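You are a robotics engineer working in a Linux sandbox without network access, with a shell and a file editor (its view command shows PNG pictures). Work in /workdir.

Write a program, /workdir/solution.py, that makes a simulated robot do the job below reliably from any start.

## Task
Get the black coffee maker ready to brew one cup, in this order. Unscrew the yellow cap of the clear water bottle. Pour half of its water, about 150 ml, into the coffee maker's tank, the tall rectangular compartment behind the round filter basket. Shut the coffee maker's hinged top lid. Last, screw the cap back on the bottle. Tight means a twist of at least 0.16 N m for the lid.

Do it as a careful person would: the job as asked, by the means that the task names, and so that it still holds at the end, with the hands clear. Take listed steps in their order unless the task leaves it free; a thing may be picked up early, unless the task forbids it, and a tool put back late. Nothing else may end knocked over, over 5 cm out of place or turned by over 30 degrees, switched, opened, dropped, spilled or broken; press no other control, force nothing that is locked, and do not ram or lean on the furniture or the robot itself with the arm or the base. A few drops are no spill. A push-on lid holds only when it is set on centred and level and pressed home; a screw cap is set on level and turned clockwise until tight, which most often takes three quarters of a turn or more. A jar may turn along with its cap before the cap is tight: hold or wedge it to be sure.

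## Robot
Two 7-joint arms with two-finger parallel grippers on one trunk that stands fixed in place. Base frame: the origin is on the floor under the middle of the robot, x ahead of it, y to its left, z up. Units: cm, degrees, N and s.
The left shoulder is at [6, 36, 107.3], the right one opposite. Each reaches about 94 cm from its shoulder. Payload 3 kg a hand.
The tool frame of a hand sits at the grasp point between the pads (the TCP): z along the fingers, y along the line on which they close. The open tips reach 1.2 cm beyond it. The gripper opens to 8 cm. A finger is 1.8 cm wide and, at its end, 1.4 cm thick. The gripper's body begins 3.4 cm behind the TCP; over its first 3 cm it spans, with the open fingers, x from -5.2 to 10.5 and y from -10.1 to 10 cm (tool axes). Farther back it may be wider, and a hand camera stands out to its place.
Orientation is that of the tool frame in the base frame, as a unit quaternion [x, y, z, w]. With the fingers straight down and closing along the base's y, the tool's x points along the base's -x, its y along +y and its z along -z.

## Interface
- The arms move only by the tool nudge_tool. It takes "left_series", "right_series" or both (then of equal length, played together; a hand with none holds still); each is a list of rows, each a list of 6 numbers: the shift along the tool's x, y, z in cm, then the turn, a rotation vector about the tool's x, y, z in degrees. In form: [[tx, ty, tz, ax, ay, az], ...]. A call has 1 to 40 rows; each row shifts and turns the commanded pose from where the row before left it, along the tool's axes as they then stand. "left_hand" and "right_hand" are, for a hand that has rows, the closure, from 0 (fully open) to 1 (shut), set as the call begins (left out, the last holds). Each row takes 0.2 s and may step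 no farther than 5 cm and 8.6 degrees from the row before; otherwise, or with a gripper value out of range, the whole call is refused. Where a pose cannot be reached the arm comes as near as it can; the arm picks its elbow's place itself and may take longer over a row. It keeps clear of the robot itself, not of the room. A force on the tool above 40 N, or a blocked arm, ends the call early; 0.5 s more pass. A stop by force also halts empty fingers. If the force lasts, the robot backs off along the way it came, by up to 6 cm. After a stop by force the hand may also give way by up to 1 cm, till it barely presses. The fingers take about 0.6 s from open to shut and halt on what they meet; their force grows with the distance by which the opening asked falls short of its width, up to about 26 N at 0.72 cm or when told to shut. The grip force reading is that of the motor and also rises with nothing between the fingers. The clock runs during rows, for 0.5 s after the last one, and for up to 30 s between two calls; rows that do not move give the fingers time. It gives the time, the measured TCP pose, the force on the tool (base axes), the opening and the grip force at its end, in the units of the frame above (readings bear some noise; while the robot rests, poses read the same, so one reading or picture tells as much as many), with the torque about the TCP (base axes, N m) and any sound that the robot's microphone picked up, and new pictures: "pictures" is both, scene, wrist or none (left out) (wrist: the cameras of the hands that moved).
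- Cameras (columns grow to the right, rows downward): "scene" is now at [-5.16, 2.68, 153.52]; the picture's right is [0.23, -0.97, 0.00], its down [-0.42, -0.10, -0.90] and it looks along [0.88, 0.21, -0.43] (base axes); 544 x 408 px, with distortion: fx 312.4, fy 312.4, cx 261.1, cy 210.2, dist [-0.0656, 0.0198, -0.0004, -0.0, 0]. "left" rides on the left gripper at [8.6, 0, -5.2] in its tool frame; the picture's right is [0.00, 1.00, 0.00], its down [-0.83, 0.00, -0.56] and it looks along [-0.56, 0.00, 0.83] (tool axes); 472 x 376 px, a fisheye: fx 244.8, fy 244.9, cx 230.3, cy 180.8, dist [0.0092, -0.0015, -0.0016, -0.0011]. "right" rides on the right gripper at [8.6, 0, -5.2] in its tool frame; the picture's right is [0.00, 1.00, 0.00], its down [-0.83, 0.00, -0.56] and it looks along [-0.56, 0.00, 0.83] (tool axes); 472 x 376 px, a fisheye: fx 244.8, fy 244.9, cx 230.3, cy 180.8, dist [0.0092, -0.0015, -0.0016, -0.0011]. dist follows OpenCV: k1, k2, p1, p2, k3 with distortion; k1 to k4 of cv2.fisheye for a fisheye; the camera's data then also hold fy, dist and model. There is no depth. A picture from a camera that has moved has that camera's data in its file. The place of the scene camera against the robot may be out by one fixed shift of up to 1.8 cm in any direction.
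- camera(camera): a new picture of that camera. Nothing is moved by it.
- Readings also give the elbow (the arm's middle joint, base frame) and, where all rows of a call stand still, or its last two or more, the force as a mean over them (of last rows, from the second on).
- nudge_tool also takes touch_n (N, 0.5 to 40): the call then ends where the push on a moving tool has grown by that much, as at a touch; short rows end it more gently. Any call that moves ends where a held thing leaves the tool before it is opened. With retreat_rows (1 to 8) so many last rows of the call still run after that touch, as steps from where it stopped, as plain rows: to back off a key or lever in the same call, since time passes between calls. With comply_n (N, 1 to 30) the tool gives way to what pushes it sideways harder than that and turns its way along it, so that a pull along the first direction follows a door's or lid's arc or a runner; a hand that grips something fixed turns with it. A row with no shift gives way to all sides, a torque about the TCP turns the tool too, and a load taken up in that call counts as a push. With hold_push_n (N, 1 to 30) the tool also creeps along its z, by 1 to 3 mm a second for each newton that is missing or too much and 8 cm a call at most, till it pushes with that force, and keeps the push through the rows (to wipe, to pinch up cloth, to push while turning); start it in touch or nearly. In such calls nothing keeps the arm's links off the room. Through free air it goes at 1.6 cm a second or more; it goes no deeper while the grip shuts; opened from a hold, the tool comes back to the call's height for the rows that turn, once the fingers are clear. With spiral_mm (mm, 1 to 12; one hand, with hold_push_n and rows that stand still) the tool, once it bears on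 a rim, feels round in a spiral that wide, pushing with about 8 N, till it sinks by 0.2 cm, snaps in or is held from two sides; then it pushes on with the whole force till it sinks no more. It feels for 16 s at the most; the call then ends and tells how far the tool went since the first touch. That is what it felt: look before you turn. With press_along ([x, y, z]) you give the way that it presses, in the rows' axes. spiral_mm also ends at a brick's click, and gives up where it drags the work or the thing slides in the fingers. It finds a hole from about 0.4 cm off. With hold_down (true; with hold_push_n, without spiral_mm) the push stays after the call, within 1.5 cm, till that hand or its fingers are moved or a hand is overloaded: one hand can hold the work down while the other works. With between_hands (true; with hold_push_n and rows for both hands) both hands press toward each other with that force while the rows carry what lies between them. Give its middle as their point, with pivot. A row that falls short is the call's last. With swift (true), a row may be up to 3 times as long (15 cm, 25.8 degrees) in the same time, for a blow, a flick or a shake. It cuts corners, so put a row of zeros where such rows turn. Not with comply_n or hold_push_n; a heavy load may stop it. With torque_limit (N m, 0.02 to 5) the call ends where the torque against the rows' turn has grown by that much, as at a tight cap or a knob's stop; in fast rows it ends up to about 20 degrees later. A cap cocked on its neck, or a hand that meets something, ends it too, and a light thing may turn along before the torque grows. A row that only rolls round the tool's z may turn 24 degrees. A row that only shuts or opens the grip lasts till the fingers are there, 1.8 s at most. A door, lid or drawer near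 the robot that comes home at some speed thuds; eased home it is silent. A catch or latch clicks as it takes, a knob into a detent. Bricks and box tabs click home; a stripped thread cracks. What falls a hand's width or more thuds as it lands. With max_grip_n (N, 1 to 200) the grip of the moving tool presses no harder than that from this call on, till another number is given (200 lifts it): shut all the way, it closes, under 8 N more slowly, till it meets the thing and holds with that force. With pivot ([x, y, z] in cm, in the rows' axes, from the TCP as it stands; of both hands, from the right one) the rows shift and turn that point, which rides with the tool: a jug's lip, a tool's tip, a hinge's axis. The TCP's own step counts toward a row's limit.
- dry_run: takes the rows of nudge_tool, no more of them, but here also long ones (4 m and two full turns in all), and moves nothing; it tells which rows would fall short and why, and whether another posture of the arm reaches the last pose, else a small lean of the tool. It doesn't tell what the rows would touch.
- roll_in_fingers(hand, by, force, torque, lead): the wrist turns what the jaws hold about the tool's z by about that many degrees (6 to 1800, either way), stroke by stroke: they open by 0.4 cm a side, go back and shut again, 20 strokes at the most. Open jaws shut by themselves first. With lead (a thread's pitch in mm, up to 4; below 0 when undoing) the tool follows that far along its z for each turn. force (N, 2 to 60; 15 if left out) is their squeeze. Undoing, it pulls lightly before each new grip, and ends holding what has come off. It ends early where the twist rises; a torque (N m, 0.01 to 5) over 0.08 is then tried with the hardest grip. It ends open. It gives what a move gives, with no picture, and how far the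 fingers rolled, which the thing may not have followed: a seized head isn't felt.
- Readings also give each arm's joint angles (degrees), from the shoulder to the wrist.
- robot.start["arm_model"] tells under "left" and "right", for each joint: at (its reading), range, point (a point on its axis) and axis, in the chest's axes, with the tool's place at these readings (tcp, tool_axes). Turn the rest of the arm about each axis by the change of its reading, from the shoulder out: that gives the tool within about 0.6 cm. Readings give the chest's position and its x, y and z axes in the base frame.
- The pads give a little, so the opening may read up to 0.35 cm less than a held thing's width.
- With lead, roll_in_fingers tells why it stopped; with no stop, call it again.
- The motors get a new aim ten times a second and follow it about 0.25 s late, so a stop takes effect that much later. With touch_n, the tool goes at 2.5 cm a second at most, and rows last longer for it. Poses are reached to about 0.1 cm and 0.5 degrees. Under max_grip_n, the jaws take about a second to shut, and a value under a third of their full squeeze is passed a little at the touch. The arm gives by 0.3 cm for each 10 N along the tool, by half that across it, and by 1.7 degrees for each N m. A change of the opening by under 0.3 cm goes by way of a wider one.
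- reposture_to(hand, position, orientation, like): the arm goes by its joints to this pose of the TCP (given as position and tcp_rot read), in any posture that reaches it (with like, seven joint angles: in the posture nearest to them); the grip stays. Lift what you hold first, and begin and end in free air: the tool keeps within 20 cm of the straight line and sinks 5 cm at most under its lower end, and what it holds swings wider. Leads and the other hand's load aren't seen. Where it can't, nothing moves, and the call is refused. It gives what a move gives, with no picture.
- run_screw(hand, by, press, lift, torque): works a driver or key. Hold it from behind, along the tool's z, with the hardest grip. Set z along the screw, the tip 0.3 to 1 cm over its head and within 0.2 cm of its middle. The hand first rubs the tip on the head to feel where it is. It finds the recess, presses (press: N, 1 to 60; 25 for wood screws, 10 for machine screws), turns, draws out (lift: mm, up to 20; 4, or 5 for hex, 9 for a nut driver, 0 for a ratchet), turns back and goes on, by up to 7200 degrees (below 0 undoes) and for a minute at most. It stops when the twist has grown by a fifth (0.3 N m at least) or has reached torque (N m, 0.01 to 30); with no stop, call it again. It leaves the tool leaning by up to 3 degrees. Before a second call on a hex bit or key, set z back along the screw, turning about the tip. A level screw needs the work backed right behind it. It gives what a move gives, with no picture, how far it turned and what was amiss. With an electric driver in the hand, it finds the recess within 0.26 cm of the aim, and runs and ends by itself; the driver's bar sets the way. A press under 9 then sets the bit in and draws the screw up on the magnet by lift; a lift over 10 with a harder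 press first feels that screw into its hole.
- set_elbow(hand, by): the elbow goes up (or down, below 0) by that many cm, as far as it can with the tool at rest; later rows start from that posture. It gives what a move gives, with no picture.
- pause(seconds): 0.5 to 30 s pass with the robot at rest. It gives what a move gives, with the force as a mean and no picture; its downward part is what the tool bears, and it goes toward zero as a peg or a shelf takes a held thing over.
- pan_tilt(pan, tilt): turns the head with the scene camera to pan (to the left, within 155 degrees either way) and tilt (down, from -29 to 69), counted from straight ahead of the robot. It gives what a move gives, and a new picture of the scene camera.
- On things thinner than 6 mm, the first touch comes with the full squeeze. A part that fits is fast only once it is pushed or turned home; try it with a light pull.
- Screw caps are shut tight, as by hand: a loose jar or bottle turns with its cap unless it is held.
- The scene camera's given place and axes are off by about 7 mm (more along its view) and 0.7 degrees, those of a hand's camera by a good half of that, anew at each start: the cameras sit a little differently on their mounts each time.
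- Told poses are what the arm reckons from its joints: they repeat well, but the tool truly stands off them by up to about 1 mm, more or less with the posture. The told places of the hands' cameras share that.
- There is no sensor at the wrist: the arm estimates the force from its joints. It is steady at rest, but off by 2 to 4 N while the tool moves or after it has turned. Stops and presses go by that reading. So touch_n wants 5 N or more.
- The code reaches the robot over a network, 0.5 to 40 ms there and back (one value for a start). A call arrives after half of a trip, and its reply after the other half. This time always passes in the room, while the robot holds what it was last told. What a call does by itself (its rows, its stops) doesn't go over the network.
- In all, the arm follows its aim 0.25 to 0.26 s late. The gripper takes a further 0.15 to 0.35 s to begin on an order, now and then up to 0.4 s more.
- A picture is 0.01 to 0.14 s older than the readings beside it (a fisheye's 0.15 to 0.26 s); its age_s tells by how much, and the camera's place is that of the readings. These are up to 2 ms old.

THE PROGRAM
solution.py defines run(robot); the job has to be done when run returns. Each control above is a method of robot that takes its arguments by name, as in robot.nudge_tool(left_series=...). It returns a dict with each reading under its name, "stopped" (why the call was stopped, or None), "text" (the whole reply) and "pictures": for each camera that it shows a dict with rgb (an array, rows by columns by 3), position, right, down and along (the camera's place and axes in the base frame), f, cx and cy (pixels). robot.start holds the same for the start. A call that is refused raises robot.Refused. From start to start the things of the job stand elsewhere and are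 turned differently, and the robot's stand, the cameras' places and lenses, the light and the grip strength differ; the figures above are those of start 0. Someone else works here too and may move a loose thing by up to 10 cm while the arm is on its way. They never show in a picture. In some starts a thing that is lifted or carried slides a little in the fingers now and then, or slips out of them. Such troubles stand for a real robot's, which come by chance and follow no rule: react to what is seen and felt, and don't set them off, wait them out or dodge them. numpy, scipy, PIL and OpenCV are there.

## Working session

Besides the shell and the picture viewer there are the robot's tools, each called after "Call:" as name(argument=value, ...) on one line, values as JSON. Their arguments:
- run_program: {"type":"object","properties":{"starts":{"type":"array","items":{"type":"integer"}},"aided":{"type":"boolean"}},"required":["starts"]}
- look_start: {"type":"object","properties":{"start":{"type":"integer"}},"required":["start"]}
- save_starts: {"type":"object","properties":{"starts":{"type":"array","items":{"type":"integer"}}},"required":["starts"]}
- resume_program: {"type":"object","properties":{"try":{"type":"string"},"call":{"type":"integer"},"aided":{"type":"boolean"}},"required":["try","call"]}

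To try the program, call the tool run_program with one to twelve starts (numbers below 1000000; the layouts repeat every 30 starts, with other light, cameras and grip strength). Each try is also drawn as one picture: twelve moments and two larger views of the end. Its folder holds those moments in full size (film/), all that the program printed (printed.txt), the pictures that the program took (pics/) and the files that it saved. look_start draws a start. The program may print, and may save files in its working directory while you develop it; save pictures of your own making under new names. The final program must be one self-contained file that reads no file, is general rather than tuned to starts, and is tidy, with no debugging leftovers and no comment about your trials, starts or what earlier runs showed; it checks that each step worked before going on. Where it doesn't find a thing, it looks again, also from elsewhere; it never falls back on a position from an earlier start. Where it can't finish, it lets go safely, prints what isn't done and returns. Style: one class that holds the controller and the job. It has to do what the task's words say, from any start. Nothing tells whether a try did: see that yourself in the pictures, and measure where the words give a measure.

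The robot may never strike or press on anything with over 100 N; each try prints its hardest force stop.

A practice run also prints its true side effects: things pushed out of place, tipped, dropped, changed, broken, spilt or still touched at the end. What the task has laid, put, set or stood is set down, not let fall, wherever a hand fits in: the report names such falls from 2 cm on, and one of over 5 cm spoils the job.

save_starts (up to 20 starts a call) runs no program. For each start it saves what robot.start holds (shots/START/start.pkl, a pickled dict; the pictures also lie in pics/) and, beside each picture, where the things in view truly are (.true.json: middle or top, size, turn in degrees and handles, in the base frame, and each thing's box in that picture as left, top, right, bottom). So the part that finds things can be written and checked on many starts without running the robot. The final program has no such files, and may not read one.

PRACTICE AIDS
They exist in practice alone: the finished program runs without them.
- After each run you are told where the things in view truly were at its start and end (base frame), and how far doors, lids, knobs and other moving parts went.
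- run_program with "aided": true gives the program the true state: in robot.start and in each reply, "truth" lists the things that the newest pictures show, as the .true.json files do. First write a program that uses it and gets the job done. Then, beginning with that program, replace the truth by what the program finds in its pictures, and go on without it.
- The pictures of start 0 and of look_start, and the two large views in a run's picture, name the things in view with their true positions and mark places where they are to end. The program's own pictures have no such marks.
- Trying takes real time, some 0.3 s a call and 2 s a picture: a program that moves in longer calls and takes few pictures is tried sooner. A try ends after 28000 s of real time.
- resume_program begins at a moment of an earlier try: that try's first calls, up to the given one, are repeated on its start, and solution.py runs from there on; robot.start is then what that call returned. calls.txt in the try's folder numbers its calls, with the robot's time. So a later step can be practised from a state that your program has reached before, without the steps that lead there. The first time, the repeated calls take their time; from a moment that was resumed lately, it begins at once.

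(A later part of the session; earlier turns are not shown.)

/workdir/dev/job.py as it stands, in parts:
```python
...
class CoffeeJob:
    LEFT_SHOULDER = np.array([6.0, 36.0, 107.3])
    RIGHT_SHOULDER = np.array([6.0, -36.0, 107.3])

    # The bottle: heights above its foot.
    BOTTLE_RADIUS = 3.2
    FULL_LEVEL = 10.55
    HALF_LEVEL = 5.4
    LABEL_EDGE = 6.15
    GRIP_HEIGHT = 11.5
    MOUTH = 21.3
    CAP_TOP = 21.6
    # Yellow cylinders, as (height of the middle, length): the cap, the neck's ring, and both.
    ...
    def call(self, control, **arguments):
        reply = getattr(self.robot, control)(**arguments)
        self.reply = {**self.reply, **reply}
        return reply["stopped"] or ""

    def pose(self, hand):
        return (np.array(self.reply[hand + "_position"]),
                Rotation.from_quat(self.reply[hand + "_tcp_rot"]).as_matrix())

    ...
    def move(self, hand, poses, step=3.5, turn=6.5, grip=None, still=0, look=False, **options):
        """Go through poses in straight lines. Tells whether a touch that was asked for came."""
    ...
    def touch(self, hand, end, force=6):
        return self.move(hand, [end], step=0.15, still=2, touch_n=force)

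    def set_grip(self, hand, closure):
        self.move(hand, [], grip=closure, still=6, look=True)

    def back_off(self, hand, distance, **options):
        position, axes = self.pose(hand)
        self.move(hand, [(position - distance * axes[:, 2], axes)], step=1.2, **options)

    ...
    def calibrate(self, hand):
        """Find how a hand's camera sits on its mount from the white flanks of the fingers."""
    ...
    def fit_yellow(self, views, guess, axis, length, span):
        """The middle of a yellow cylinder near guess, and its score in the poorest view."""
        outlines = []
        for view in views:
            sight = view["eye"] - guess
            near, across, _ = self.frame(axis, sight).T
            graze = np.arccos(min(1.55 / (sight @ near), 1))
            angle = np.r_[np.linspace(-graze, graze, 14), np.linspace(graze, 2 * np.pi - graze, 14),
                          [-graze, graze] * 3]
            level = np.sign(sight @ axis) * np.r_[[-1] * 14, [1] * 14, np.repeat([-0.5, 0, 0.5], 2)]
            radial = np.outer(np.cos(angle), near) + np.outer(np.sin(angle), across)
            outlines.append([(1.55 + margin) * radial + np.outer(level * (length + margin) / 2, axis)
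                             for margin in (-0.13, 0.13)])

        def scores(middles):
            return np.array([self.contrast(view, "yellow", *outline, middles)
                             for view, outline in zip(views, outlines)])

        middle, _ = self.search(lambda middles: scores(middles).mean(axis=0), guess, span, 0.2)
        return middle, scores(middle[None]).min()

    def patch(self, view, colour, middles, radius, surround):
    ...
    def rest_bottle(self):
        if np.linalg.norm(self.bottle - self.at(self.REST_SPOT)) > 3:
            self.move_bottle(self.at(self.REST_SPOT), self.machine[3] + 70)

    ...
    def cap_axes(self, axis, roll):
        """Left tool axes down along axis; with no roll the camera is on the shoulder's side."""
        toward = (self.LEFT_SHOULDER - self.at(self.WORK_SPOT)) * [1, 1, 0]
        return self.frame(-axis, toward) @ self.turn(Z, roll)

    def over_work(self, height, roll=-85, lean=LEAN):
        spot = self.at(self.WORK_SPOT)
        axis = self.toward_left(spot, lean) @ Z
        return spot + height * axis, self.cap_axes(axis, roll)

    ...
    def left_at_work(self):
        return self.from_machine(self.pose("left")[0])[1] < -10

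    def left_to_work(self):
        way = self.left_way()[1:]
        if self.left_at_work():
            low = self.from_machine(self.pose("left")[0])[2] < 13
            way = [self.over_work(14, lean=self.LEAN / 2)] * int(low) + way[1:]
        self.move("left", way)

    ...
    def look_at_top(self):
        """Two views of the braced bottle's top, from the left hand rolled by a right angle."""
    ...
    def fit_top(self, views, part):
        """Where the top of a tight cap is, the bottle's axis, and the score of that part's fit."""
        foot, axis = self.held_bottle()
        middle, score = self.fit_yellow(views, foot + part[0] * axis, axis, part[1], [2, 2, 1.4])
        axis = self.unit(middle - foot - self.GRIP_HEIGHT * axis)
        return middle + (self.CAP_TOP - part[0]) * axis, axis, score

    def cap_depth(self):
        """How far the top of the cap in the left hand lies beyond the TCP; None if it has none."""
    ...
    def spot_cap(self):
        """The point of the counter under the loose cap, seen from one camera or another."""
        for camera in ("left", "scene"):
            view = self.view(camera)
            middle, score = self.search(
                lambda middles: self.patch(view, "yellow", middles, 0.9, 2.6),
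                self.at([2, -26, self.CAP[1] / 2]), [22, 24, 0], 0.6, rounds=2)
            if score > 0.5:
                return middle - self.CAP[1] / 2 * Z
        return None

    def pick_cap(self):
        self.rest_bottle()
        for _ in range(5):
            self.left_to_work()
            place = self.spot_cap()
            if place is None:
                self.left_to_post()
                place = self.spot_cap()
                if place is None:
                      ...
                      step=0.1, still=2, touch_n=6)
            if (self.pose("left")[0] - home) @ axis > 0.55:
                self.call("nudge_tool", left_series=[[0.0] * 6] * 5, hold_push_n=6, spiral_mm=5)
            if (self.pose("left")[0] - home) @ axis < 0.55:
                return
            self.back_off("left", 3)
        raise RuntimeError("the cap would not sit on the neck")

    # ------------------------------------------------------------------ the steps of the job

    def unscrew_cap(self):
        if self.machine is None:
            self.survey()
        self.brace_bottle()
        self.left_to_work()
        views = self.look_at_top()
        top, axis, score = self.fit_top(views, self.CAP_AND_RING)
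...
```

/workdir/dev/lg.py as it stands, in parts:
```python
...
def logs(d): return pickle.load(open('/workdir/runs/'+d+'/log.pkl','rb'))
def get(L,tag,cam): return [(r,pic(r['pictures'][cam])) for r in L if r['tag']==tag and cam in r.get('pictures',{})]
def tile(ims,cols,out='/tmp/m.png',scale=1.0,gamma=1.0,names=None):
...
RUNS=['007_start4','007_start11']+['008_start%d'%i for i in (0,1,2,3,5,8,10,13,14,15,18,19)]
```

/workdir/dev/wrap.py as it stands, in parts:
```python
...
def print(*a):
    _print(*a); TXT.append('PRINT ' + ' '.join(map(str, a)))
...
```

```bash
cd /workdir; cat dev/wrap.py; cat dev/lg.py; ls runs/009_start15; wc runs/009_start15/trace.txt
```

```text
# ---- practice logging only
import pickle, sys, traceback, functools
np.set_printoptions(suppress=True, linewidth=200, precision=2)
LOG = []; TXT = []
def _fmt(x):
    if isinstance(x, (tuple, list)): return '(' + ', '.join(_fmt(y) for y in x) + ')'
    return '%.2f' % x if isinstance(x, (float, np.floating)) else str(x)
class Dev(CoffeeJob):
    def call(self, control, **a):
        st = [f.name for f in traceback.extract_stack()]
        st = [n for n in st[len(st) - 1 - st[::-1].index('run'):] if n not in ('run', 'call', 'w', 'move')]
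        tag = '>'.join(st)
        try: r = getattr(self.robot, control)(**a)
        except Exception as e:
            TXT.append('REFUSED %s %s' % (tag, e)); raise
        self.reply = {**self.reply, **r}
        LOG.append(dict(self.reply, **{k: r.get(k) for k in ('heard', 'truth')}, tag=tag, n=len(LOG), control=control, keys=list(r),
                        state={k: v for k, v in self.__dict__.items() if k not in ('robot', 'reply')}))
        LOG[-1]['state'] = pickle.loads(pickle.dumps(LOG[-1]['state']))
        h = a.get('hand') or ('left' if 'left_series' in a else 'right' if 'right_series' in a else None)
        o = '%d t%.0f %s' % (len(LOG) - 1, self.reply['time_s'], tag)
        if h:
            p, R = self.pose(h)
            o += ' %s %s g%.2f F%.0f' % (h[0].upper(), p, self.gap(h), np.linalg.norm(self.reply[h + '_ft_force']))
            T = {t['name']: t for t in r.get('truth') or []}
            n = 'lid' if h == 'left' else 'water bottle'
            if n in T:
                v = (np.array(T[n]['centre']) - p) @ R
                if np.linalg.norm(v) < 7: o += ' in%s tilt%s' % (v, T[n]['tilt'])
            if h == 'left' and 'lid' in T and 'water bottle' in T:
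                d = np.linalg.norm(np.array(T['lid']['centre']) - T['water bottle']['centre']) - 10.35
                if abs(d) < 2 and T['lid']['centre'][2] > 108: o += ' up%.2f rel%d' % (d, (T['lid']['yaw'] - T['water bottle']['yaw']) % 360)
        ex = {k: str(v)[:70] for k, v in r.items() if not k.startswith(('left_', 'right_', 'chest', 'head')) and 'joints allow' not in k and k not in ('text', 'pictures', 'truth', 'time_s') and v is not None}
        TXT.append(o + (' ' + str(ex) if ex else ''))
        return r['stopped'] or ''
def _wrap(name):
    f = getattr(CoffeeJob, name)
    @functools.wraps(f)
    def w(self, *a, **k):
        x = f(self, *a, **k); TXT.append('      %s -> %s' % (name, _fmt(x))); return x
    setattr(Dev, name, w)
for _n in 'fit_yellow spot_bottle water_level fit_machine lid_angle slip fit_top cap_depth spot_cap next_tilt'.split():
    if hasattr(CoffeeJob, _n): _wrap(_n)
_print = print
def print(*a):
    _print(*a); TXT.append('PRINT ' + ' '.join(map(str, a)))
def run(robot):
    LOG.append(dict(robot.start, tag='start', n=0))
    try: Dev(robot).run()
    finally:
        pickle.dump(LOG, open('log.pkl', 'wb')); open('trace.txt', 'w').write('\n'.join(TXT) + '\n')
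import pickle,sys,numpy as np,cv2
from PIL import Image
def pic(p):
    return {k:(np.array(v) if isinstance(v,list) else v) for k,v in p.items()}
def logs(d): return pickle.load(open('/workdir/runs/'+d+'/log.pkl','rb'))
def get(L,tag,cam): return [(r,pic(r['pictures'][cam])) for r in L if r['tag']==tag and cam in r.get('pictures',{})]
def tile(ims,cols,out='/tmp/m.png',scale=1.0,gamma=1.0,names=None):
    o=[]
    for i,a in enumerate(ims):
        if a.ndim==2: a=np.dstack([a]*3)
        a=(255*(np.clip(a,0,255)/255.)**gamma).astype('uint8')
        a=cv2.resize(a,None,fx=scale,fy=scale,interpolation=cv2.INTER_AREA if scale<1 else cv2.INTER_CUBIC)
        if names: cv2.putText(a,str(names[i]),(3,12),0,0.42,(0,255,255),1)
        o.append(a)
    h=max(a.shape[0] for a in o); w=max(a.shape[1] for a in o)
    W=np.zeros((h*((len(o)+cols-1)//cols),w*cols,3),'uint8')
    for i,a in enumerate(o): W[i//cols*h:i//cols*h+a.shape[0],i%cols*w:i%cols*w+a.shape[1]]=a
    Image.fromarray(W).save(out)
RUNS=['007_start4','007_start11']+['008_start%d'%i for i in (0,1,2,3,5,8,10,13,14,15,18,19)]
calls.txt
film
film.png
log.pkl
pics
printed.txt
solution.py
trace.txt
  492  7324 49685 runs/009_start15/trace.txt
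```

```bash
cd /workdir; sed -n 328,558p dev/job.py
```

```text
        areas = [self.silhouette(view, solids, rough).sum() + 1 for view in views]

        def overlap(place):
            return np.mean([(2 * view["black"][self.silhouette(view, solids, place)] - 1).sum() / area
                            for view, area in zip(views, areas)]) - 0.002 * abs(place[3])

        place, score = self.search(lambda places: [overlap(p * scale) for p in places],
                                   rough / scale, np.sign(span), 1.0, rounds=3)
        return place * scale if score > 0.35 else None

    def lid_angle(self, view):
        lid = np.vstack([self.disc(7.6, 30.7), self.disc(7.6, 31.5),
                         self.box([12.0], 7.6, [30.7, 31.5])]) - self.HINGE
        body = self.silhouette(view, self.body_solids(), self.machine)

        def darkness(angle):
            mask = self.silhouette(view, [self.HINGE + lid @ self.turn(-X, angle).T], self.machine)
            return (view["black"][mask & ~body] - 0.35).sum()

        return max(range(0, 125, 5), key=darkness)

    # ------------------------------------------------------------------ finding things

    def survey(self):
        """Spread the arms, so that their cameras see the counter from two sides."""
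        for hand in ("left", "right"):
            if hand not in self.mount:
                self.calibrate(hand)
        self.call("pan_tilt", pan=-5, tilt=30)
        for swing in (0, 20, -20):
            self.move("left", [([36, 30, 136], self.pointing(swing - 20, 70))], look=True)
            views = [self.view("left")]
            outlook = (np.array([58.0, -42.0, 128.0]), self.pointing(swing + 60, 45))
            if not swing:
                self.call("reposture_to", hand="right", position=outlook[0].tolist(),
                          orientation=Rotation.from_matrix(outlook[1]).as_quat().tolist(),
                          like=[0, 10, 0, 100, 80, 60, -110])
            self.move("right", [outlook], look=True)
            views.append(self.view("right"))
            self.machine = self.fit_machine(views, [70, 5, 88, 0], [28, 35, 16, 1])
            if self.machine is not None:
                return
        raise RuntimeError("the coffee maker is not in sight")

    def find_bottle(self):
        """Look over the counter beside the coffee maker, from several places if need be."""
        for outlook in (None, (-16, -56, 45, 55), (0, -56, 42, 80), (-22, -40, 45, 30)):
            if outlook:
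                axes = self.pointing(self.machine[3] + outlook[3], 62)
                self.move("right", [(self.at(outlook[:3]), axes)], look=True)
            for camera in ("right", "left"):
                self.bottle = self.spot_bottle(self.view(camera), self.at([3, -30, 0]), 25)
                if self.bottle is not None:
                    return
        raise RuntimeError("no standing bottle is in sight")

    def machine_moved(self):
        """Look from the left hand whether the coffee maker still stands where it stood."""
        for camera in ("left", "scene"):
            place = self.fit_machine([self.view(camera)], self.machine, [12, 12, 0, 0])
            if place is not None:
                moved = np.linalg.norm(place - self.machine) > 2
                self.machine = place if moved else self.machine
                return moved
        raise RuntimeError("the coffee maker is no longer in sight")

    # ------------------------------------------------------------------ the bottle

    def grasp_pose(self, yaw, back=0.0):
        axes = self.pointing(yaw, 10)
        return self.bottle + self.GRIP_HEIGHT * Z - (0.4 + back) * axes[:, 2], axes

    def over_grasp(self, yaw):
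        return self.grasp_pose(yaw, 14)[0] + 18 * Z, self.pointing(yaw, 45)

    def take_bottle(self):
        """Come at the bottle in stages, making sure at each that it is still there."""
        if self.hold:
            return
        for _ in range(6):
            if self.bottle is None:
                self.find_bottle()
            expected = self.bottle
            ahead = expected - self.RIGHT_SHOULDER
            yaw = np.degrees(np.arctan2(ahead[1], ahead[0])) + 55
            self.move("right", [self.over_grasp(yaw)], grip=0, look=True)
            views = [self.view("right")]
            self.bottle = self.spot_bottle(views[0], expected, 13)
            if self.bottle is None or np.linalg.norm(self.bottle - expected) > 3:
                continue
            self.move("right", [self.grasp_pose(yaw, 9)], look=True)
            if self.capped:
                height, length = self.CAP_AND_RING
                top, score = self.fit_yellow(views + [self.view("right")], self.bottle + height * Z,
                                             Z, length, [2.4, 2.4, 1.6])
                if score < 0.18:
                    continue
                self.bottle = top - height * Z
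            self.move("right", [self.grasp_pose(yaw, 7), self.grasp_pose(yaw)], step=1.5, look=True)
            if self.grip_bottle(yaw):
                if self.home is None:
                    self.home, self.machine[2] = (self.bottle, yaw), self.bottle[2]
                return
            self.leave_bottle()
        raise RuntimeError("the bottle could not be gripped")

    def grip_bottle(self, yaw):
        """Shut the open fingers on the bottle that stands between them."""
        for _ in range(4):
            view = self.view("right")
            edge = self.label_edge(view, self.bottle, Z)
            if edge is None:
                return False
            if self.edge is None or abs(edge - self.edge) < 0.1:
                break
            # The edge is above the camera: the nearer the bottle stands, the higher it shows.
            sight = self.bottle - view["eye"]
            to_wall = np.linalg.norm(sight[:2]) - self.BOTTLE_RADIUS
            farther = to_wall * ((self.edge + sight[2]) / max(edge + sight[2], 0.5) - 1)
            self.bottle = self.bottle + np.clip(farther, -2, 1.5) * self.unit(sight * [1, 1, 0])
            self.move("right", [self.grasp_pose(yaw)], step=0.5, still=4, look=True)
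        self.set_grip("right", 1)
        edge = self.label_edge(self.view("right"), self.bottle, Z)
        if edge is None or abs(edge - self.LABEL_EDGE) > 0.9 or not 5.8 < self.gap("right") < 6.6:
            return False
        tcp, axes = self.pose("right")
        self.edge = self.edge or edge
        self.hold = dict(foot=(self.bottle - tcp) @ axes, axes=self.turn(Z, -yaw) @ axes, edge=edge)
        return True

    def leave_bottle(self):
        self.set_grip("right", 0)
        self.hold = None
        self.back_off("right", 9)
        self.move("right", [self.over_grasp(self.hand_yaw())], look=True)

    def hand_yaw(self):
        fingers = self.pose("right")[1][:, 2]
        return np.degrees(np.arctan2(fingers[1], fingers[0]))

    def held_bottle(self):
        """The foot and the axis of the bottle in the right hand."""
        tcp, axes = self.pose("right")
        return tcp + axes @ self.hold["foot"], axes @ self.hold["axes"][2]

    def holding(self, foot, yaw, tilt=np.eye(3)):
        """The right hand's pose that puts the bottle's foot there."""
        axes = tilt @ self.turn(Z, yaw) @ self.hold["axes"]
        return foot - axes @ self.hold["foot"], axes

    def slip(self):
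        """How far the label has moved in the picture since the bottle was gripped."""
        if self.gap("right") < 4.5:
            raise RuntimeError("the bottle has left the fingers")
        edge = self.label_edge(self.view("right"), *self.held_bottle())
        return 3.0 if edge is None else abs(edge - self.hold["edge"])

    def stand_bottle(self, foot, yaw, lean=0.0):
        """Lower the bottle from over that place until the counter bears it."""
        tilt = self.toward_left(foot, lean)
        raised = foot + self.BOTTLE_RADIUS * np.sin(np.radians(lean)) * Z
        margin = min(0.7 + 1.5 * self.slip(), 3.5)
        self.move("right", [self.holding(raised + margin * Z, yaw, tilt)], step=1, turn=3)
        if not self.touch("right", self.holding(raised - 1.2 * Z, yaw, tilt)):
            raise RuntimeError("the bottle found no counter under it")
        self.bottle = foot

    def regrip(self, foot, yaw):
        """Stand the bottle, let it right itself, and grip it anew."""
        self.stand_bottle(foot, yaw)
        self.set_grip("right", 0)
        self.hold = None
        self.move("right", [self.grasp_pose(yaw)], step=0.5, still=4, look=True)
        if not self.grip_bottle(yaw):
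            self.leave_bottle()
            self.take_bottle()

    def lift_bottle(self):
        self.take_bottle()
        for _ in range(4):
            yaw = self.hand_yaw()
            self.move("right", [self.holding(self.bottle + self.CARRY_HEIGHT * Z, yaw)],
                      step=1, turn=3, look=True)
            if self.slip() < 0.2:
                return
            self.regrip(self.bottle, yaw)
        raise RuntimeError("the bottle keeps sliding in the fingers")

    def move_bottle(self, foot, yaw, lean=0.0):
        """Carry the bottle low, round the pot's handle and the cord, and stand it there."""
        for _ in range(4):
            self.lift_bottle()
            way = [(foot, yaw)]
            if np.linalg.norm(foot - self.bottle) > 4:
                lane = [self.at(np.minimum(self.from_machine(end), [np.inf, -24, np.inf]))
                        for end in (self.bottle, foot)]
                way = [(lane[0], self.hand_yaw()), (lane[1], yaw)] + way
            self.move("right", [self.holding(place + self.CARRY_HEIGHT * Z, angle)
                                for place, angle in way], step=2, turn=4, look=True)
            if self.slip() < 0.2:
                self.stand_bottle(foot, yaw, lean)
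                return
            self.regrip(foot, yaw)
        raise RuntimeError("the bottle keeps sliding in the fingers")

    def brace_bottle(self):
        self.move_bottle(self.at(self.WORK_SPOT), self.machine[3] + 75, self.LEAN)

    def rest_bottle(self):
        if np.linalg.norm(self.bottle - self.at(self.REST_SPOT)) > 3:
            self.move_bottle(self.at(self.REST_SPOT), self.machine[3] + 70)

    # ------------------------------------------------------------------ the cap

    def cap_axes(self, axis, roll):
        """Left tool axes down along axis; with no roll the camera is on the shoulder's side."""
        toward = (self.LEFT_SHOULDER - self.at(self.WORK_SPOT)) * [1, 1, 0]
        return self.frame(-axis, toward) @ self.turn(Z, roll)

    def over_work(self, height, roll=-85, lean=LEAN):
        spot = self.at(self.WORK_SPOT)
        axis = self.toward_left(spot, lean) @ Z
        return spot + height * axis, self.cap_axes(axis, roll)

    def left_way(self):
        """The left hand's way round the coffee maker's front, from its post to the work spot."""
        return [(self.at([-28, 18, 42]), self.pointing(self.machine[3] - 15, 58)),
                (self.at([-28, -12, 37]), self.pointing(self.machine[3] + 10, 82)),
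                self.over_work(30)]

    def left_at_work(self):
```

```bash
cd /workdir; grep -n "screw_cap_on" runs/009_start15/trace.txt | head -1; awk '/screw_cap_on/{f=1} f' runs/009_start15/trace.txt | head -85 | cut -c1-260
```

```text
72:45 t142 screw_cap_on>pick_cap>left_to_work L [ 58.65  -9.48 121.2 ] g8.01 F2
45 t142 screw_cap_on>pick_cap>left_to_work L [ 58.65  -9.48 121.2 ] g8.01 F2
46 t142 screw_cap_on>pick_cap>spot_cap>view {'taken': ''}
      spot_cap -> [ 62.46 -13.66  91.73]
47 t145 screw_cap_on>pick_cap L [ 62.41 -13.72  97.82] g8.01 F2 in[-0.56  0.32  5.82] tilt0
      fit_yellow -> ([ 62.29 -13.41  92.38], 0.83)
48 t147 screw_cap_on>pick_cap L [ 62.23 -13.42  93.09] g8.01 F2 in[-0.49 -0.03  1.09] tilt0
49 t149 screw_cap_on>pick_cap>set_grip L [ 62.23 -13.42  93.05] g3.02 F2 in[-0.49 -0.03  0.95] tilt0
50 t150 screw_cap_on>pick_cap>back_off L [ 62.22 -13.43  95.04] g3.02 F3 in[-0.5  -0.03  1.04] tilt0
      fit_yellow -> ([0.   0.   0.83], 0.69)
      cap_depth -> 0.18
51 t153 screw_cap_on>pick_cap>left_to_work L [ 58.74  -9.52 121.23] g3.02 F3 in[-0.55 -0.07  0.96] tilt10
52 t154 screw_cap_on>brace_bottle>move_bottle>lift_bottle R [ 82.71 -19.59 105.77] g6.24 F1 in[1.15 0.14 0.79] tilt0
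      slip -> 0.02
53 t158 screw_cap_on>brace_bottle>move_bottle R [ 62.49 -13.36 105.91] g6.24 F2 in[1.19 0.15 0.76] tilt1
      slip -> 0.02
      slip -> 0.02
54 t159 screw_cap_on>brace_bottle>move_bottle>stand_bottle R [ 61.02 -11.96 104.37] g6.24 F2 in[1.2  0.17 0.81] tilt10
55 t162 screw_cap_on>brace_bottle>move_bottle>stand_bottle>touch R [ 61.06 -12.05 103.63] g6.24 F3 in[1.16 0.21 0.77] tilt10 {'stopped': 'stopped in row 9 (right hand): the force on the tool changed by as muc', 'stopped in row 9 (right hand)': 'the force on th
56 t163 screw_cap_on>seat_cap>look_at_top L [ 59.09  -9.98 118.39] g3.02 F2 in[-0.61 -0.05  1.03] tilt10
57 t167 screw_cap_on>seat_cap>look_at_top L [ 59.16  -9.95 118.39] g3.02 F1 in[-0.59 -0.06  1.01] tilt10
      fit_yellow -> ([ 59.97 -10.57 111.06], 0.35)
      fit_top -> ([ 59.69 -10.32 112.79], [-0.15  0.15  0.98], 0.35)
      fit_yellow -> ([0.   0.   0.53], 0.34)
      cap_depth -> -0.12
58 t169 screw_cap_on>seat_cap L [ 59.41 -10.11 114.39] g3.02 F6 in[-0.56  0.03  1.03] tilt12 up0.96 rel179
59 t170 screw_cap_on>seat_cap L [ 59.53 -10.1  114.36] g3.02 F2 in[-0.56  0.01  1.  ] tilt11 up0.95 rel179 {'stopped': 'stopped in row 7 (left hand): the force on the tool changed by as much', 'stopped in row 7 (left hand)': 'the force on the tool changed by a
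60 t188 screw_cap_on>seat_cap L [ 60.   -10.02 114.38] g3.02 F5 in[-0.49 -0.03  1.01] tilt10 up0.94 rel178 {'the left tool went since the first touch': '[0.46, 0.08, 0.02]'}
61 t189 screw_cap_on>seat_cap>back_off L [ 59.59  -9.59 117.08] g3.02 F3 in[-0.59  0.02  1.03] tilt10
62 t193 screw_cap_on>seat_cap>look_at_top L [ 59.32 -10.07 118.31] g3.02 F3 in[-0.52 -0.03  1.44] tilt10
63 t196 screw_cap_on>seat_cap>look_at_top L [ 59.21  -9.93 118.5 ] g3.02 F1 in[-0.52  0.03  1.41] tilt8
      fit_yellow -> ([ 60.09 -10.62 111.09], 0.37)
      fit_top -> ([ 59.83 -10.37 112.82], [-0.14  0.14  0.98], 0.37)
      fit_yellow -> ([0.   0.   0.93], 0.38)
      cap_depth -> 0.28
64 t199 screw_cap_on>seat_cap L [ 59.61 -10.13 114.76] g3.02 F3 in[-0.56 -0.04  1.4 ] tilt9 up0.94 rel176
65 t200 screw_cap_on>seat_cap L [ 59.6  -10.03 114.73] g3.02 F2 in[-0.56 -0.03  1.37] tilt9 up0.94 rel177 {'stopped': 'stopped in row 4 (left hand): the force on the tool changed by as much', 'stopped in row 4 (left hand)': 'the force on the tool changed by as
66 t217 screw_cap_on>seat_cap L [ 59.89  -9.56 114.71] g3.02 F11 in[-0.53  0.03  1.45] tilt8 up0.87 rel173 {'the left tool went since the first touch': '[0.29, 0.5, -0.04]'}
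67 t218 screw_cap_on>seat_cap>back_off L [ 59.72  -8.99 117.37] g3.02 F1 in[-0.5   0.02  1.4 ] tilt8
68 t222 screw_cap_on>seat_cap>look_at_top L [ 59.19 -10.03 118.44] g3.02 F2 in[-0.44 -0.02  1.37] tilt11
69 t226 screw_cap_on>seat_cap>look_at_top L [ 59.24 -10.01 118.4 ] g3.02 F2 in[-0.51 -0.02  1.41] tilt6
      fit_yellow -> ([ 60.12 -10.52 110.98], 0.34)
      fit_top -> ([ 59.87 -10.25 112.71], [-0.14  0.15  0.98], 0.34)
      fit_yellow -> ([0.   0.   0.88], 0.38)
      cap_depth -> 0.22
70 t228 screw_cap_on>seat_cap L [ 59.64  -9.95 114.71] g3.02 F5 in[-0.5  -0.02  1.44] tilt8 up0.86 rel174
71 t230 screw_cap_on>seat_cap L [ 59.64  -9.99 114.73] g3.02 F0 in[-0.54 -0.06  1.38] tilt9 up0.95 rel174 {'stopped': 'stopped in row 7 (left hand): the force on the tool changed by as much', 'stopped in row 7 (left hand)': 'the force on the tool changed by as
72 t241 screw_cap_on>seat_cap L [ 59.3   -9.76 114.02] g3.02 F3 in[-0.53  0.01  1.36] tilt10 up0.32 rel174 {'stopped': 'stopped in row 5 (left hand): it sank and bears again, or is held from', 'the left tool went since the first touch': '[-0.24, 0.21, -0.69]',
73 t242 screw_cap_on>seat_cap>back_off L [ 58.86  -9.3  116.99] g3.02 F4 in[-0.58 -0.01  1.45] tilt11
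74 t246 screw_cap_on>seat_cap>look_at_top L [ 59.39 -10.03 118.36] g3.02 F4 in[-0.44 -0.03  1.39] tilt10
75 t250 screw_cap_on>seat_cap>look_at_top L [ 59.2  -10.01 118.32] g3.02 F3 in[-0.54  0.02  1.43] tilt8
      fit_yellow -> ([ 60.12 -10.55 111.03], 0.43)
      fit_top -> ([ 59.87 -10.28 112.76], [-0.14  0.15  0.98], 0.43)
      fit_yellow -> ([0.   0.   0.95], 0.40)
      cap_depth -> 0.30
76 t252 screw_cap_on>seat_cap L [ 59.59 -10.01 114.75] g3.02 F2 in[-0.56 -0.02  1.4 ] tilt10 up0.96 rel174
77 t254 screw_cap_on>seat_cap L [ 59.62 -10.03 114.76] g3.02 F1 in[-0.54 -0.02  1.4 ] tilt9 up0.96 rel174 {'stopped': 'stopped in row 5 (left hand): the force on the tool changed by as much', 'stopped in row 5 (left hand)': 'the force on the tool changed by as
78 t271 screw_cap_on>seat_cap L [ 59.43 -10.05 114.71] g3.02 F9 in[-0.49  0.    1.45] tilt8 up0.86 rel171 {'the left tool went since the first touch': '[-0.21, -0.01, -0.04]'}
79 t272 screw_cap_on>seat_cap>back_off L [ 58.86  -9.61 117.27] g3.02 F3 in[-0.46  0.03  1.39] tilt8
PRINT Setback: the cap would not sit on the neck
80 t272 let_go>cap_depth>view {'taken': ''}
      fit_yellow -> ([0.   0.   1.07], 0.36)
      cap_depth -> 0.42
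81 t273 let_go>back_off L [ 58.29  -9.02 121.2 ] g3.02 F2 in[-0.56  0.01  1.44] tilt8
82 t277 let_go>left_to_work L [ 58.65  -9.48 121.29] g3.02 F3 in[-0.51 -0.    1.42] tilt11
83 t277 let_go>stand_bottle>slip>view {'taken': ''}
      slip -> 0.20
84 t278 let_go>stand_bottle R [ 62.57 -13.34 104.25] g6.16 F5 in[1.26 0.21 0.62] tilt1
85 t281 let_go>stand_bottle>touch R [ 62.6  -13.42 103.39] g6.16 F3 in[1.2  0.14 0.61] tilt1 {'stopped': 'stopped in row 9 (right hand): the force on the tool changed by as muc', 'stopped in row 9 (right hand)': 'the force on the tool changed by as much as was
86 t281 let_go>cap_depth>view {'taken': ''}
      fit_yellow -> ([0.   0.   1.23], 0.57)
      cap_depth -> 0.58
87 t282 let_go>lay_cap>left_to_work L [ 58.73  -9.5  121.3 ] g3.02 F1 in[-0.53 -0.01  1.43] tilt11
88 t283 let_go>lay_cap>rest_bottle>move_bottle>lift_bottle R [ 62.6  -13.28 105.83] g6.16 F4 in[1.25 0.22 0.56] tilt2
      slip -> 0.22
      slip -> 0.22
89 t284 let_go>lay_cap>rest_bottle>move_bottle>lift_bottle>regrip>stand_bottle R [ 62.48 -13.34 104.27] g6.16 F4 in[1.17 0.12 0.65] tilt2
90 t286 let_go>lay_cap>rest_bottle>move_bottle>lift_bottle>regrip>stand_bottle>touch R [ 62.61 -13.35 103.41] g6.16 F1 in[1.22 0.16 0.64] tilt1 {'stopped': 'stopped in row 10 (right hand): the force on the tool changed by as mu', 'stopped in row 10 (right hand
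91 t289 let_go>lay_cap>rest_bottle>move_bottle>lift_bottle>regrip>set_grip R [ 62.61 -13.35 103.41] g8.01 F1 in[1.36 0.19 0.44] tilt0
92 t290 let_go>lay_cap>rest_bottle>move_bottle>lift_bottle>regrip R [ 62.51 -13.33 103.28] g8.01 F1 in[1.22 0.09 0.43] tilt0
93 t292 let_go>lay_cap>rest_bottle>move_bottle>lift_bottle>regrip>grip_bottle R [ 62.47 -13.72 103.31] g8.01 F2 in[1.18 0.18 0.82] tilt0
94 t294 let_go>lay_cap>rest_bottle>move_bottle>lift_bottle>regrip>grip_bottle>set_grip R [ 62.48 -13.72 103.32] g6.13 F1 in[1.09 0.19 0.8 ] tilt0
95 t296 let_go>lay_cap>rest_bottle>move_bottle>lift_bottle R [ 62.48 -13.72 105.8 ] g6.13 F1 in[1.17 0.19 0.81] tilt0
      slip -> 0.02
96 t299 let_go>lay_cap>rest_bottle>move_bottle R [ 82.78 -19.71 105.83] g6.13 F1 in[3.6  0.22 1.02] tilt0
      slip -> 2.58
```

```bash
cd /workdir/dev; cat > t7.py <<'E'
from lg import *
L=logs('009_start15'); M=logs('009_start0')
ims=[];names=[]
for r in L:
    if r['n'] in (47,49,50,56,57,63) and 'left' in r.get('pictures',{}): ims.append(np.array(r['pictures']['left']['rgb'])); names.append(str(r['n'])+r['tag'][-20:])
tile(ims,3,names=names)
E
python3 t7.py; ls -la --time-style=full-iso ../runs/009_start15 ../runs/009_start0 ../solution.py | cut -c30-
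```

```text
8 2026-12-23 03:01:42.763800512 +0000 ../solution.py



 4096 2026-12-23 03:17:46.106955478 +0000 .
 4096 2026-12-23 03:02:46.098917517 +0000 ..
 2153 1970-01-01 00:00:00.000000000 +0000 calls.txt
 4096 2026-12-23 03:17:46.090955478 +0000 film
06549 1970-01-01 00:00:00.000000000 +0000 film.png
42636 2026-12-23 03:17:04.618953728 +0000 log.pkl
 4096 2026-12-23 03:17:04.544042110 +0000 pics
   42 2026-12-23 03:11:12.074938859 +0000 printed.txt
43808 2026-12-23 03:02:46.105550298 +0000 solution.py
14333 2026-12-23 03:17:04.624738968 +0000 trace.txt



 4096 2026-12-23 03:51:31.147040891 +0000 .
 4096 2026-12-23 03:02:46.098917517 +0000 ..
 7106 1970-01-01 00:00:00.000000000 +0000 calls.txt
 4096 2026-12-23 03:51:31.039040887 +0000 film
16088 1970-01-01 00:00:00.000000000 +0000 film.png
93259 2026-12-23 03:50:12.399037570 +0000 log.pkl
12288 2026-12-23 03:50:12.328089743 +0000 pics
  254 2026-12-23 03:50:12.331037567 +0000 printed.txt
43808 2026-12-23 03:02:45.318529365 +0000 solution.py
49685 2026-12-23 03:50:12.402779697 +0000 trace.txt
```

View /tmp/m.png

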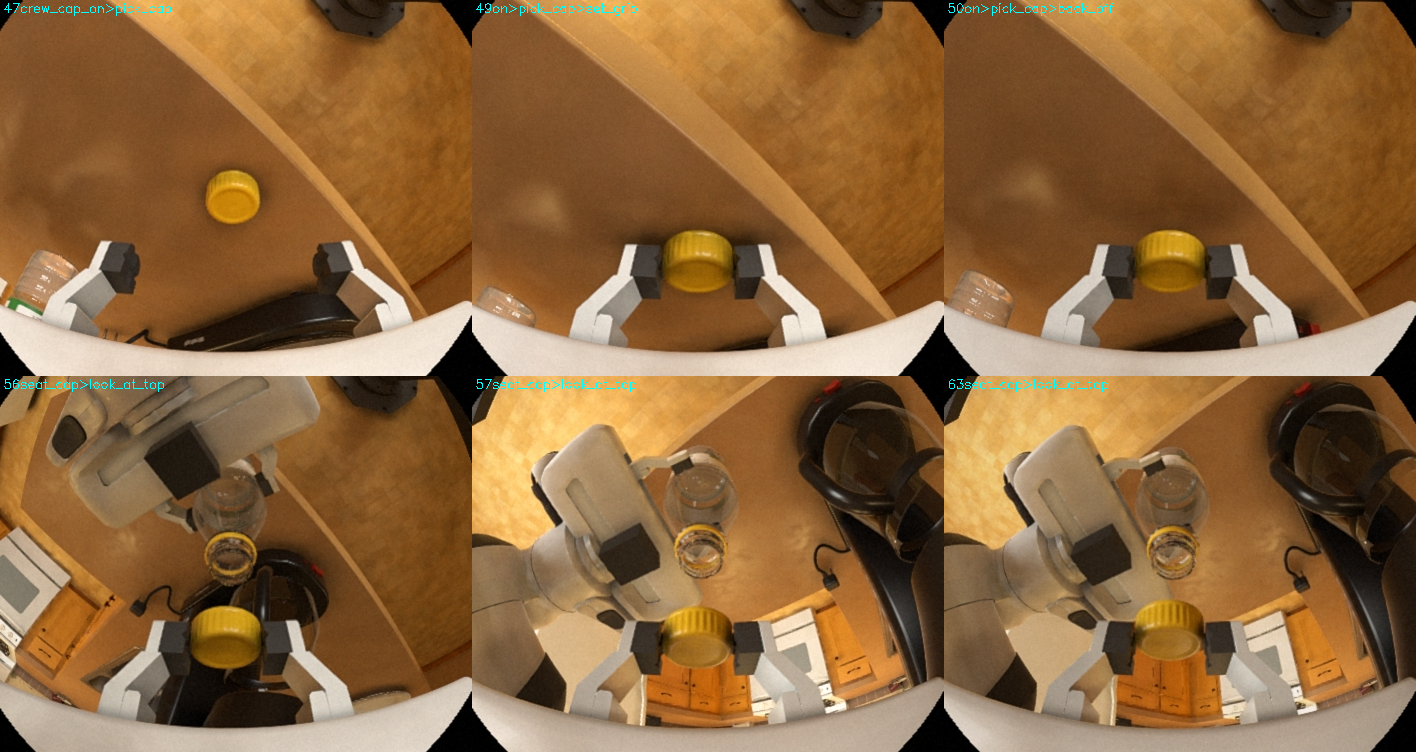

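```bash
cd /workdir/dev; cat > off.py <<'E'
from lg import *
import importlib, job, types
from scipy.spatial.transform import Rotation
np.set_printoptions(suppress=True, linewidth=200, precision=2)
def make(L):
    J=job.CoffeeJob(types.SimpleNamespace(start=L[0]))
    J.calibrate('left'); J.calibrate('right'); return J
def truth(r): return {t['name']:t for t in r.get('truth') or []}
E
cat > t8.py <<'E'
from off import *
Z=job.Z
for d in RUNS+['009_start0','009_start15']:
    L=logs(d)
    if 'left' not in L[0].get('pictures',{}): print(d,'no start',L[0]['tag']); continue
    J=make(L); o=[]
    for r in L[:100]:
        T=truth(r)
        if 'lid' not in T or 'left' not in r.get('pictures',{}) or 'left_position' not in r: continue
        J.reply=r; p,R=J.pose('left'); v=(np.array(T['lid']['centre'])-p)@R
        if np.linalg.norm(v)>2: continue
        view=J.view('left'); view.update(eye=(view['eye']-p)@R,axes=view['axes']@R)
        a,s=J.fit_yellow([view],v,Z,1.3,[1,1,0]); b,t=J.fit_yellow([view],v,Z,1.3,[0,0,1])
        o.append('%s z%.0f dx%.2f(%.2f) dz%.2f(%.2f)'%(r['tag'][-8:],p[2],a[0]-v[0],s,b[2]-v[2],t))
    print(d,' | '.join(o[:7]))
E
python3 t8.py; grep -n "rolled" ../runs/009_start0/trace.txt | cut -c1-500; python3 - <<'E'
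import sys; sys.path.insert(0,'/workdir/dev')
from lg import *
for r in logs('009_start0')+logs('009_start15')[:80]:
    if r.get('control')=='roll_in_fingers' or 'since the first' in ' '.join(r.get('keys',[])):
        print([ (k,r[k]) for k in r['keys'] if not k.startswith(('left_','right_','chest','head')) and k not in('text','pictures','truth')])
E
```

```text
007_start4 oncap z114 dx0.40(0.67) dz0.47(0.59) | unscrew z118 dx0.28(0.96) dz0.12(0.91) | capdown z94 dx0.28(0.96) dz0.15(0.94) | cappick z93 dx0.00(0.95) dz-0.03(0.95) | cappick z93 dx0.23(0.96) dz0.12(0.94) | capup z118 dx0.25(0.96) dz0.15(0.93) | neck z118 dx0.20(0.96) dz0.10(0.95)
007_start11 oncap z114 dx0.38(0.71) dz0.50(0.67) | unscrew z118 dx-0.05(0.94) dz-0.03(0.93) | capdown z94 dx0.08(0.97) dz0.03(0.97) | cappick z93 dx-0.10(0.96) dz-0.07(0.95) | cappick z93 dx0.12(0.97) dz0.07(0.95) | capup z118 dx0.15(0.97) dz0.10(0.96) | neck z118 dx0.08(0.97) dz0.05(0.96)
008_start0 oncap z114 dx0.50(0.66) dz0.60(0.64) | unscrew z118 dx0.20(0.94) dz0.13(0.94) | capdown z94 dx0.05(0.94) dz0.03(0.92) | cappick z93 dx0.03(0.97) dz0.00(0.93) | cappick z93 dx0.18(0.94) dz0.15(0.94) | capup z118 dx0.10(0.95) dz0.07(0.92) | neck z118 dx0.20(0.95) dz0.13(0.90)
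008_start1 oncap z114 dx0.38(0.72) dz0.47(0.63) | unscrew z118 dx0.02(0.93) dz0.03(0.80) | capdown z94 dx0.15(0.96) dz0.07(0.95) | cappick z93 dx0.05(0.96) dz0.03(0.96) | cappick z93 dx0.25(0.94) dz0.17(0.93) | capup z118 dx0.23(0.95) dz0.13(0.96) | neck z118 dx0.08(0.97) dz0.05(0.96)
008_start2 oncap z114 dx0.47(0.69) dz0.60(0.69) | unscrew z118 dx0.20(0.93) dz0.13(0.95) | capdown z116 dx0.10(0.95) dz0.05(0.96) | cappick z93 dx0.10(0.97) dz0.07(0.97) | cappick z93 dx0.23(0.91) dz0.17(0.93) | capup z109 dx0.18(0.95) dz0.10(0.94) | neck z109 dx0.10(0.96) dz0.05(0.94)
008_start3 oncap z114 dx0.48(0.72) dz0.53(0.69) | unscrew z118 dx0.10(0.94) dz0.07(0.94) | capdown z94 dx0.00(0.93) dz0.00(0.92) | cappick z93 dx0.12(0.97) dz0.07(0.90) | cappick z93 dx0.15(0.93) dz0.10(0.89) | capup z118 dx0.08(0.97) dz0.05(0.97) | neck z118 dx0.15(0.97) dz0.07(0.97)
008_start5 oncap z113 dx0.50(0.58) dz0.00(0.36) | unscrew z118 dx0.03(0.89) dz0.00(0.80) | capdown z116 dx0.03(0.88) dz0.00(0.87) | cappick z93 dx0.07(0.95) dz0.05(0.91) | cappick z93 dx0.25(0.88) dz0.20(0.93) | capup z110 dx0.10(0.87) dz0.07(0.84) | neck z110 dx0.08(0.92) dz0.08(0.93)
008_start8 oncap z114 dx0.58(0.70) dz0.68(0.66) | unscrew z119 dx0.30(0.96) dz0.15(0.92) | capdown z94 dx0.23(0.95) dz0.13(0.96) | cappick z93 dx0.15(0.97) dz0.07(0.96) | cappick z93 dx0.20(0.96) dz0.13(0.96) | capup z118 dx0.20(0.95) dz0.12(0.96) | neck z118 dx0.25(0.96) dz0.13(0.96)
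008_start10 oncap z114 dx0.40(0.68) dz0.50(0.63) | unscrew z119 dx0.05(0.92) dz0.05(0.89) | capdown z94 dx0.20(0.82) dz0.15(0.69) | cappick z93 dx0.08(0.93) dz0.05(0.72) | cappick z93 dx0.08(0.88) dz0.03(0.65) | capup z118 dx0.25(0.96) dz0.12(0.97) | neck z118 dx0.20(0.96) dz0.13(0.95)
008_start13 oncap z114 dx0.48(0.72) dz0.57(0.70) | unscrew z118 dx0.17(0.88) dz0.15(0.87) | capdown z94 dx0.15(0.89) dz0.12(0.92) | cappick z93 dx0.08(0.95) dz0.03(0.93) | cappick z93 dx0.20(0.85) dz0.18(0.90) | capup z118 dx0.25(0.97) dz0.18(0.99) | neck z118 dx0.28(0.96) dz0.18(0.98)
008_start14 oncap z114 dx0.43(0.64) dz0.48(0.62) | unscrew z119 dx0.30(0.92) dz0.20(0.89) | capdown z94 dx0.25(0.94) dz0.15(0.95) | cappick z93 dx0.00(0.95) dz0.00(0.95) | cappick z93 dx0.27(0.92) dz0.18(0.91) | capup z118 dx0.33(0.94) dz0.20(0.95) | neck z118 dx0.25(0.96) dz0.17(0.91)
008_start15 oncap z114 dx0.58(0.68) dz0.70(0.57) | unscrew z118 dx0.33(0.87) dz0.25(0.93) | capdown z116 dx0.28(0.80) dz0.25(0.88) | cappick z93 dx0.15(0.94) dz0.15(0.97) | cappick z93 dx0.28(0.86) dz0.25(0.93) | capup z108 dx0.20(0.90) dz0.17(0.94) | neck z108 dx0.33(0.87) dz0.27(0.94)
008_start18 oncap z114 dx0.50(0.74) dz0.58(0.64) | unscrew z118 dx0.35(0.96) dz0.17(0.69) | capdown z94 dx0.27(0.98) dz0.15(0.84) | cappick z93 dx0.18(0.96) dz0.07(0.85) | cappick z93 dx0.27(0.96) dz0.17(0.89) | capup z118 dx0.18(0.99) dz0.10(0.88) | neck z118 dx0.25(0.99) dz0.15(0.86)
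008_start19 oncap z114 dx0.45(0.62) dz0.55(0.61) | unscrew z119 dx0.10(0.93) dz0.07(0.94) | capdown z94 dx0.12(0.88) dz0.10(0.87) | cappick z93 dx0.02(0.93) dz0.03(0.94) | cappick z93 dx0.18(0.90) dz0.13(0.91) | capup z118 dx0.15(0.93) dz0.07(0.94) | neck z118 dx0.20(0.93) dz0.13(0.94)
009_start0 back_off z118 dx0.23(0.91) dz0.15(0.93) | set_grip z93 dx0.08(0.97) dz0.05(0.95) | set_grip z93 dx0.20(0.96) dz0.10(0.94) | back_off z95 dx0.15(0.96) dz0.07(0.95) | k_at_top z118 dx0.12(0.95) dz0.07(0.95) | k_at_top z118 dx0.05(0.64) dz0.05(0.67) | set_grip z113 dx0.55(0.45) dz0.12(0.45)
009_start15 back_off z118 dx0.25(0.85) dz0.23(0.89) | set_grip z93 dx0.23(0.92) dz0.20(0.92) | set_grip z93 dx0.25(0.88) dz0.20(0.94) | back_off z95 dx0.20(0.90) dz0.17(0.91) | k_at_top z118 dx0.30(0.88) dz0.25(0.92) | k_at_top z118 dx0.20(0.51) dz0.20(0.59) | k_at_top z118 dx0.25(0.86) dz0.25(0.91)
26:17 t58 unscrew_cap L [ 55.14 -10.07 114.03] g3.07 F3 in[0.04 0.02 0.74] tilt12 up0.88 rel278 {'stopped': 'it has come off its thread and is still held', 'fingers rolled': '-280.0', 'strokes': '3'}
132:83 t244 screw_cap_on L [ 55.33 -10.6  113.24] g4.78 F3 in[-0.11 -0.04  0.76] tilt10 up-0.01 rel264 {'stopped': 'the twist at the wrist rose to the torque asked for', 'fingers rolled': '271.0', 'strokes': '4'}
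[('stopped', 'it has come off its thread and is still held'), ('time_s', 58.2), ('fingers rolled', -280.0), ('strokes', 3)]
[('stopped', 'stopped in row 5 (left hand): it sank and bears again, or is held from two sides; the commanded pose is now the measured one'), ('time_s', 216.8), ("left joints allow a turn about the tool's z of", [210.0, -130.0]), ('the left tool went since the first touch', [0.15, 0.02, -0.66]), ('stopped in row 5 (left hand)', 'it sank and bears again, or is held from two sides; the commanded pose is now the measured one')]
[('stopped', 'the twist at the wrist rose to the torque asked for'), ('time_s', 243.7), ('fingers rolled', 271.0), ('strokes', 4)]
[('stopped', 'it has come off its thread and is still held'), ('time_s', 59.7), ('fingers rolled', -280.0), ('strokes', 3)]
[('stopped', None), ('time_s', 187.9), ("left joints allow a turn about the tool's z of", [200.0, -150.0]), ('the left tool went since the first touch', [0.46, 0.08, 0.02])]
[('stopped', None), ('time_s', 217.1), ("left joints allow a turn about the tool's z of", [200.0, -150.0]), ('the left tool went since the first touch', [0.29, 0.5, -0.04])]
[('stopped', 'stopped in row 5 (left hand): it sank and bears again, or is held from two sides; the commanded pose is now the measured one'), ('time_s', 241.4), ("left joints allow a turn about the tool's z of", [200.0, -150.0]), ('the left tool went since the first touch', [-0.24, 0.21, -0.69]), ('stopped in row 5 (left hand)', 'it sank and bears again, or is held from two sides; the commanded pose is now the measured one')]
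[('stopped', None), ('time_s', 270.8), ("left joints allow a turn about the tool's z of", [200.0, -150.0]), ('the left tool went since the first touch', [-0.21, -0.01, -0.04])]
```

```bash
cd /workdir/dev; python3 - <<'E'
s=open('job.py').read()
a=s.index('    def pick_cap(self):'); b=s.index('    # ------------------------------------------------------------------ the steps of the job')
new='''    def find_cap(self):
        for look_from in (self.left_to_work, self.left_to_post):
            look_from()
            place = self.spot_cap()
            if place is not None:
                return place
        raise RuntimeError("the cap is not in sight")

    def pick_cap(self):
        self.rest_bottle()
        length = self.CAP[1]
        for _ in range(4):
            middle, axes = self.find_cap(), self.cap_axes(Z, -85)
            if not self.left_at_work():
                self.left_to_work()
            self.move("left", [self.over_work(14, lean=self.LEAN / 2), (middle + 5 * Z, axes)],
                      grip=0, look=True)
            middle, score = self.fit_yellow([self.view("left")], middle, Z, length, [4, 4, 0])
            if score < 0.5:
                continue
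            # Once the fingertips have felt the counter's height, one view tells the cap's place.
            self.move("left", [(middle + 3 * Z, axes), (middle + 1.5 * Z, axes)], step=1)
            self.touch("left", (middle - 0.6 * Z, axes))
            counter = self.pose("left")[0][2] - self.FINGERTIP
            middle[2] = counter + length / 2
            middle, score = self.fit_yellow([self.view("left")], middle, Z, length, [2, 2, 0])
            if score > 0.5 and abs(counter - self.machine[2]) < 0.9:
                self.move("left", [(middle + (length / 2 + 0.05) * Z, axes)], still=1)
                self.move("left", [], grip=1, still=6)
                self.back_off("left", 1.5, look=True)
                depth = self.cap_depth()
                if depth is not None and depth < 0.45:
                    self.left_to_work()
                    return
                self.touch("left", (middle, axes))
                self.set_grip("left", 0)
            self.back_off("left", 5)
        raise RuntimeError("the cap could not be picked up")

    def seat_cap(self):
        """Set the held cap on the neck, and let go once it has sunk over the rim."""
        for aside in (0, 0, 0.5, -0.5):
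            top, axis, score = self.fit_top(self.look_at_top(), self.RING)
            depth = self.cap_depth()
            if depth is None:
                raise RuntimeError("the cap has left the fingers")
            if score < 0.2:
                raise RuntimeError("the bottle's neck is not in sight")
            axes = self.cap_axes(axis, 0)
            home = top + depth * axis + aside * axes[:, 0]
            self.move("left", [(home + 3 * axis, axes), (home + 1.9 * axis, axes)], step=1, still=2)
            self.move("left", [(home + 1.8 * axis, axes), (home - 0.3 * axis, axes)],
                      step=0.1, still=2, touch_n=6)
            touched = height = (self.pose("left")[0] - home) @ axis
            caught = height > 0.4 and "sank" in self.call(
                "nudge_tool", left_series=[[0.0] * 6] * 5, hold_push_n=6, spiral_mm=5)
            height = (self.pose("left")[0] - home) @ axis
            print(f"DEV seat touched {touched:.2f} height {height:.2f} caught {caught}")
            if height < 0.4 or caught and (height < 0.75 or touched - height > 0.4):
                self.move("left", [], grip=0.4, still=5)
                self.back_off("left", -depth)
                return
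            self.back_off("left", 3)
        raise RuntimeError("the cap would not sit on the neck")

'''
s=s[:a]+new+s[b:]
s=s.replace('''        """The point of the counter under the loose cap, seen from one camera or another."""''','''        """The middle of the loose cap on the counter, seen from one camera or another."""''')
s=s.replace('''                return middle - self.CAP[1] / 2 * Z
''','''                return middle
''')
s=s.replace('''    RIGHT_SHOULDER = np.array([6.0, -36.0, 107.3])
''','''    RIGHT_SHOULDER = np.array([6.0, -36.0, 107.3])
    FINGERTIP = 1.2         # beyond the TCP
''')
open('job.py','w').write(s)
E
cd ..; cat dev/job.py dev/wrap.py > solution.py; python3 -c "import solution"
```

```text
(no output)
```

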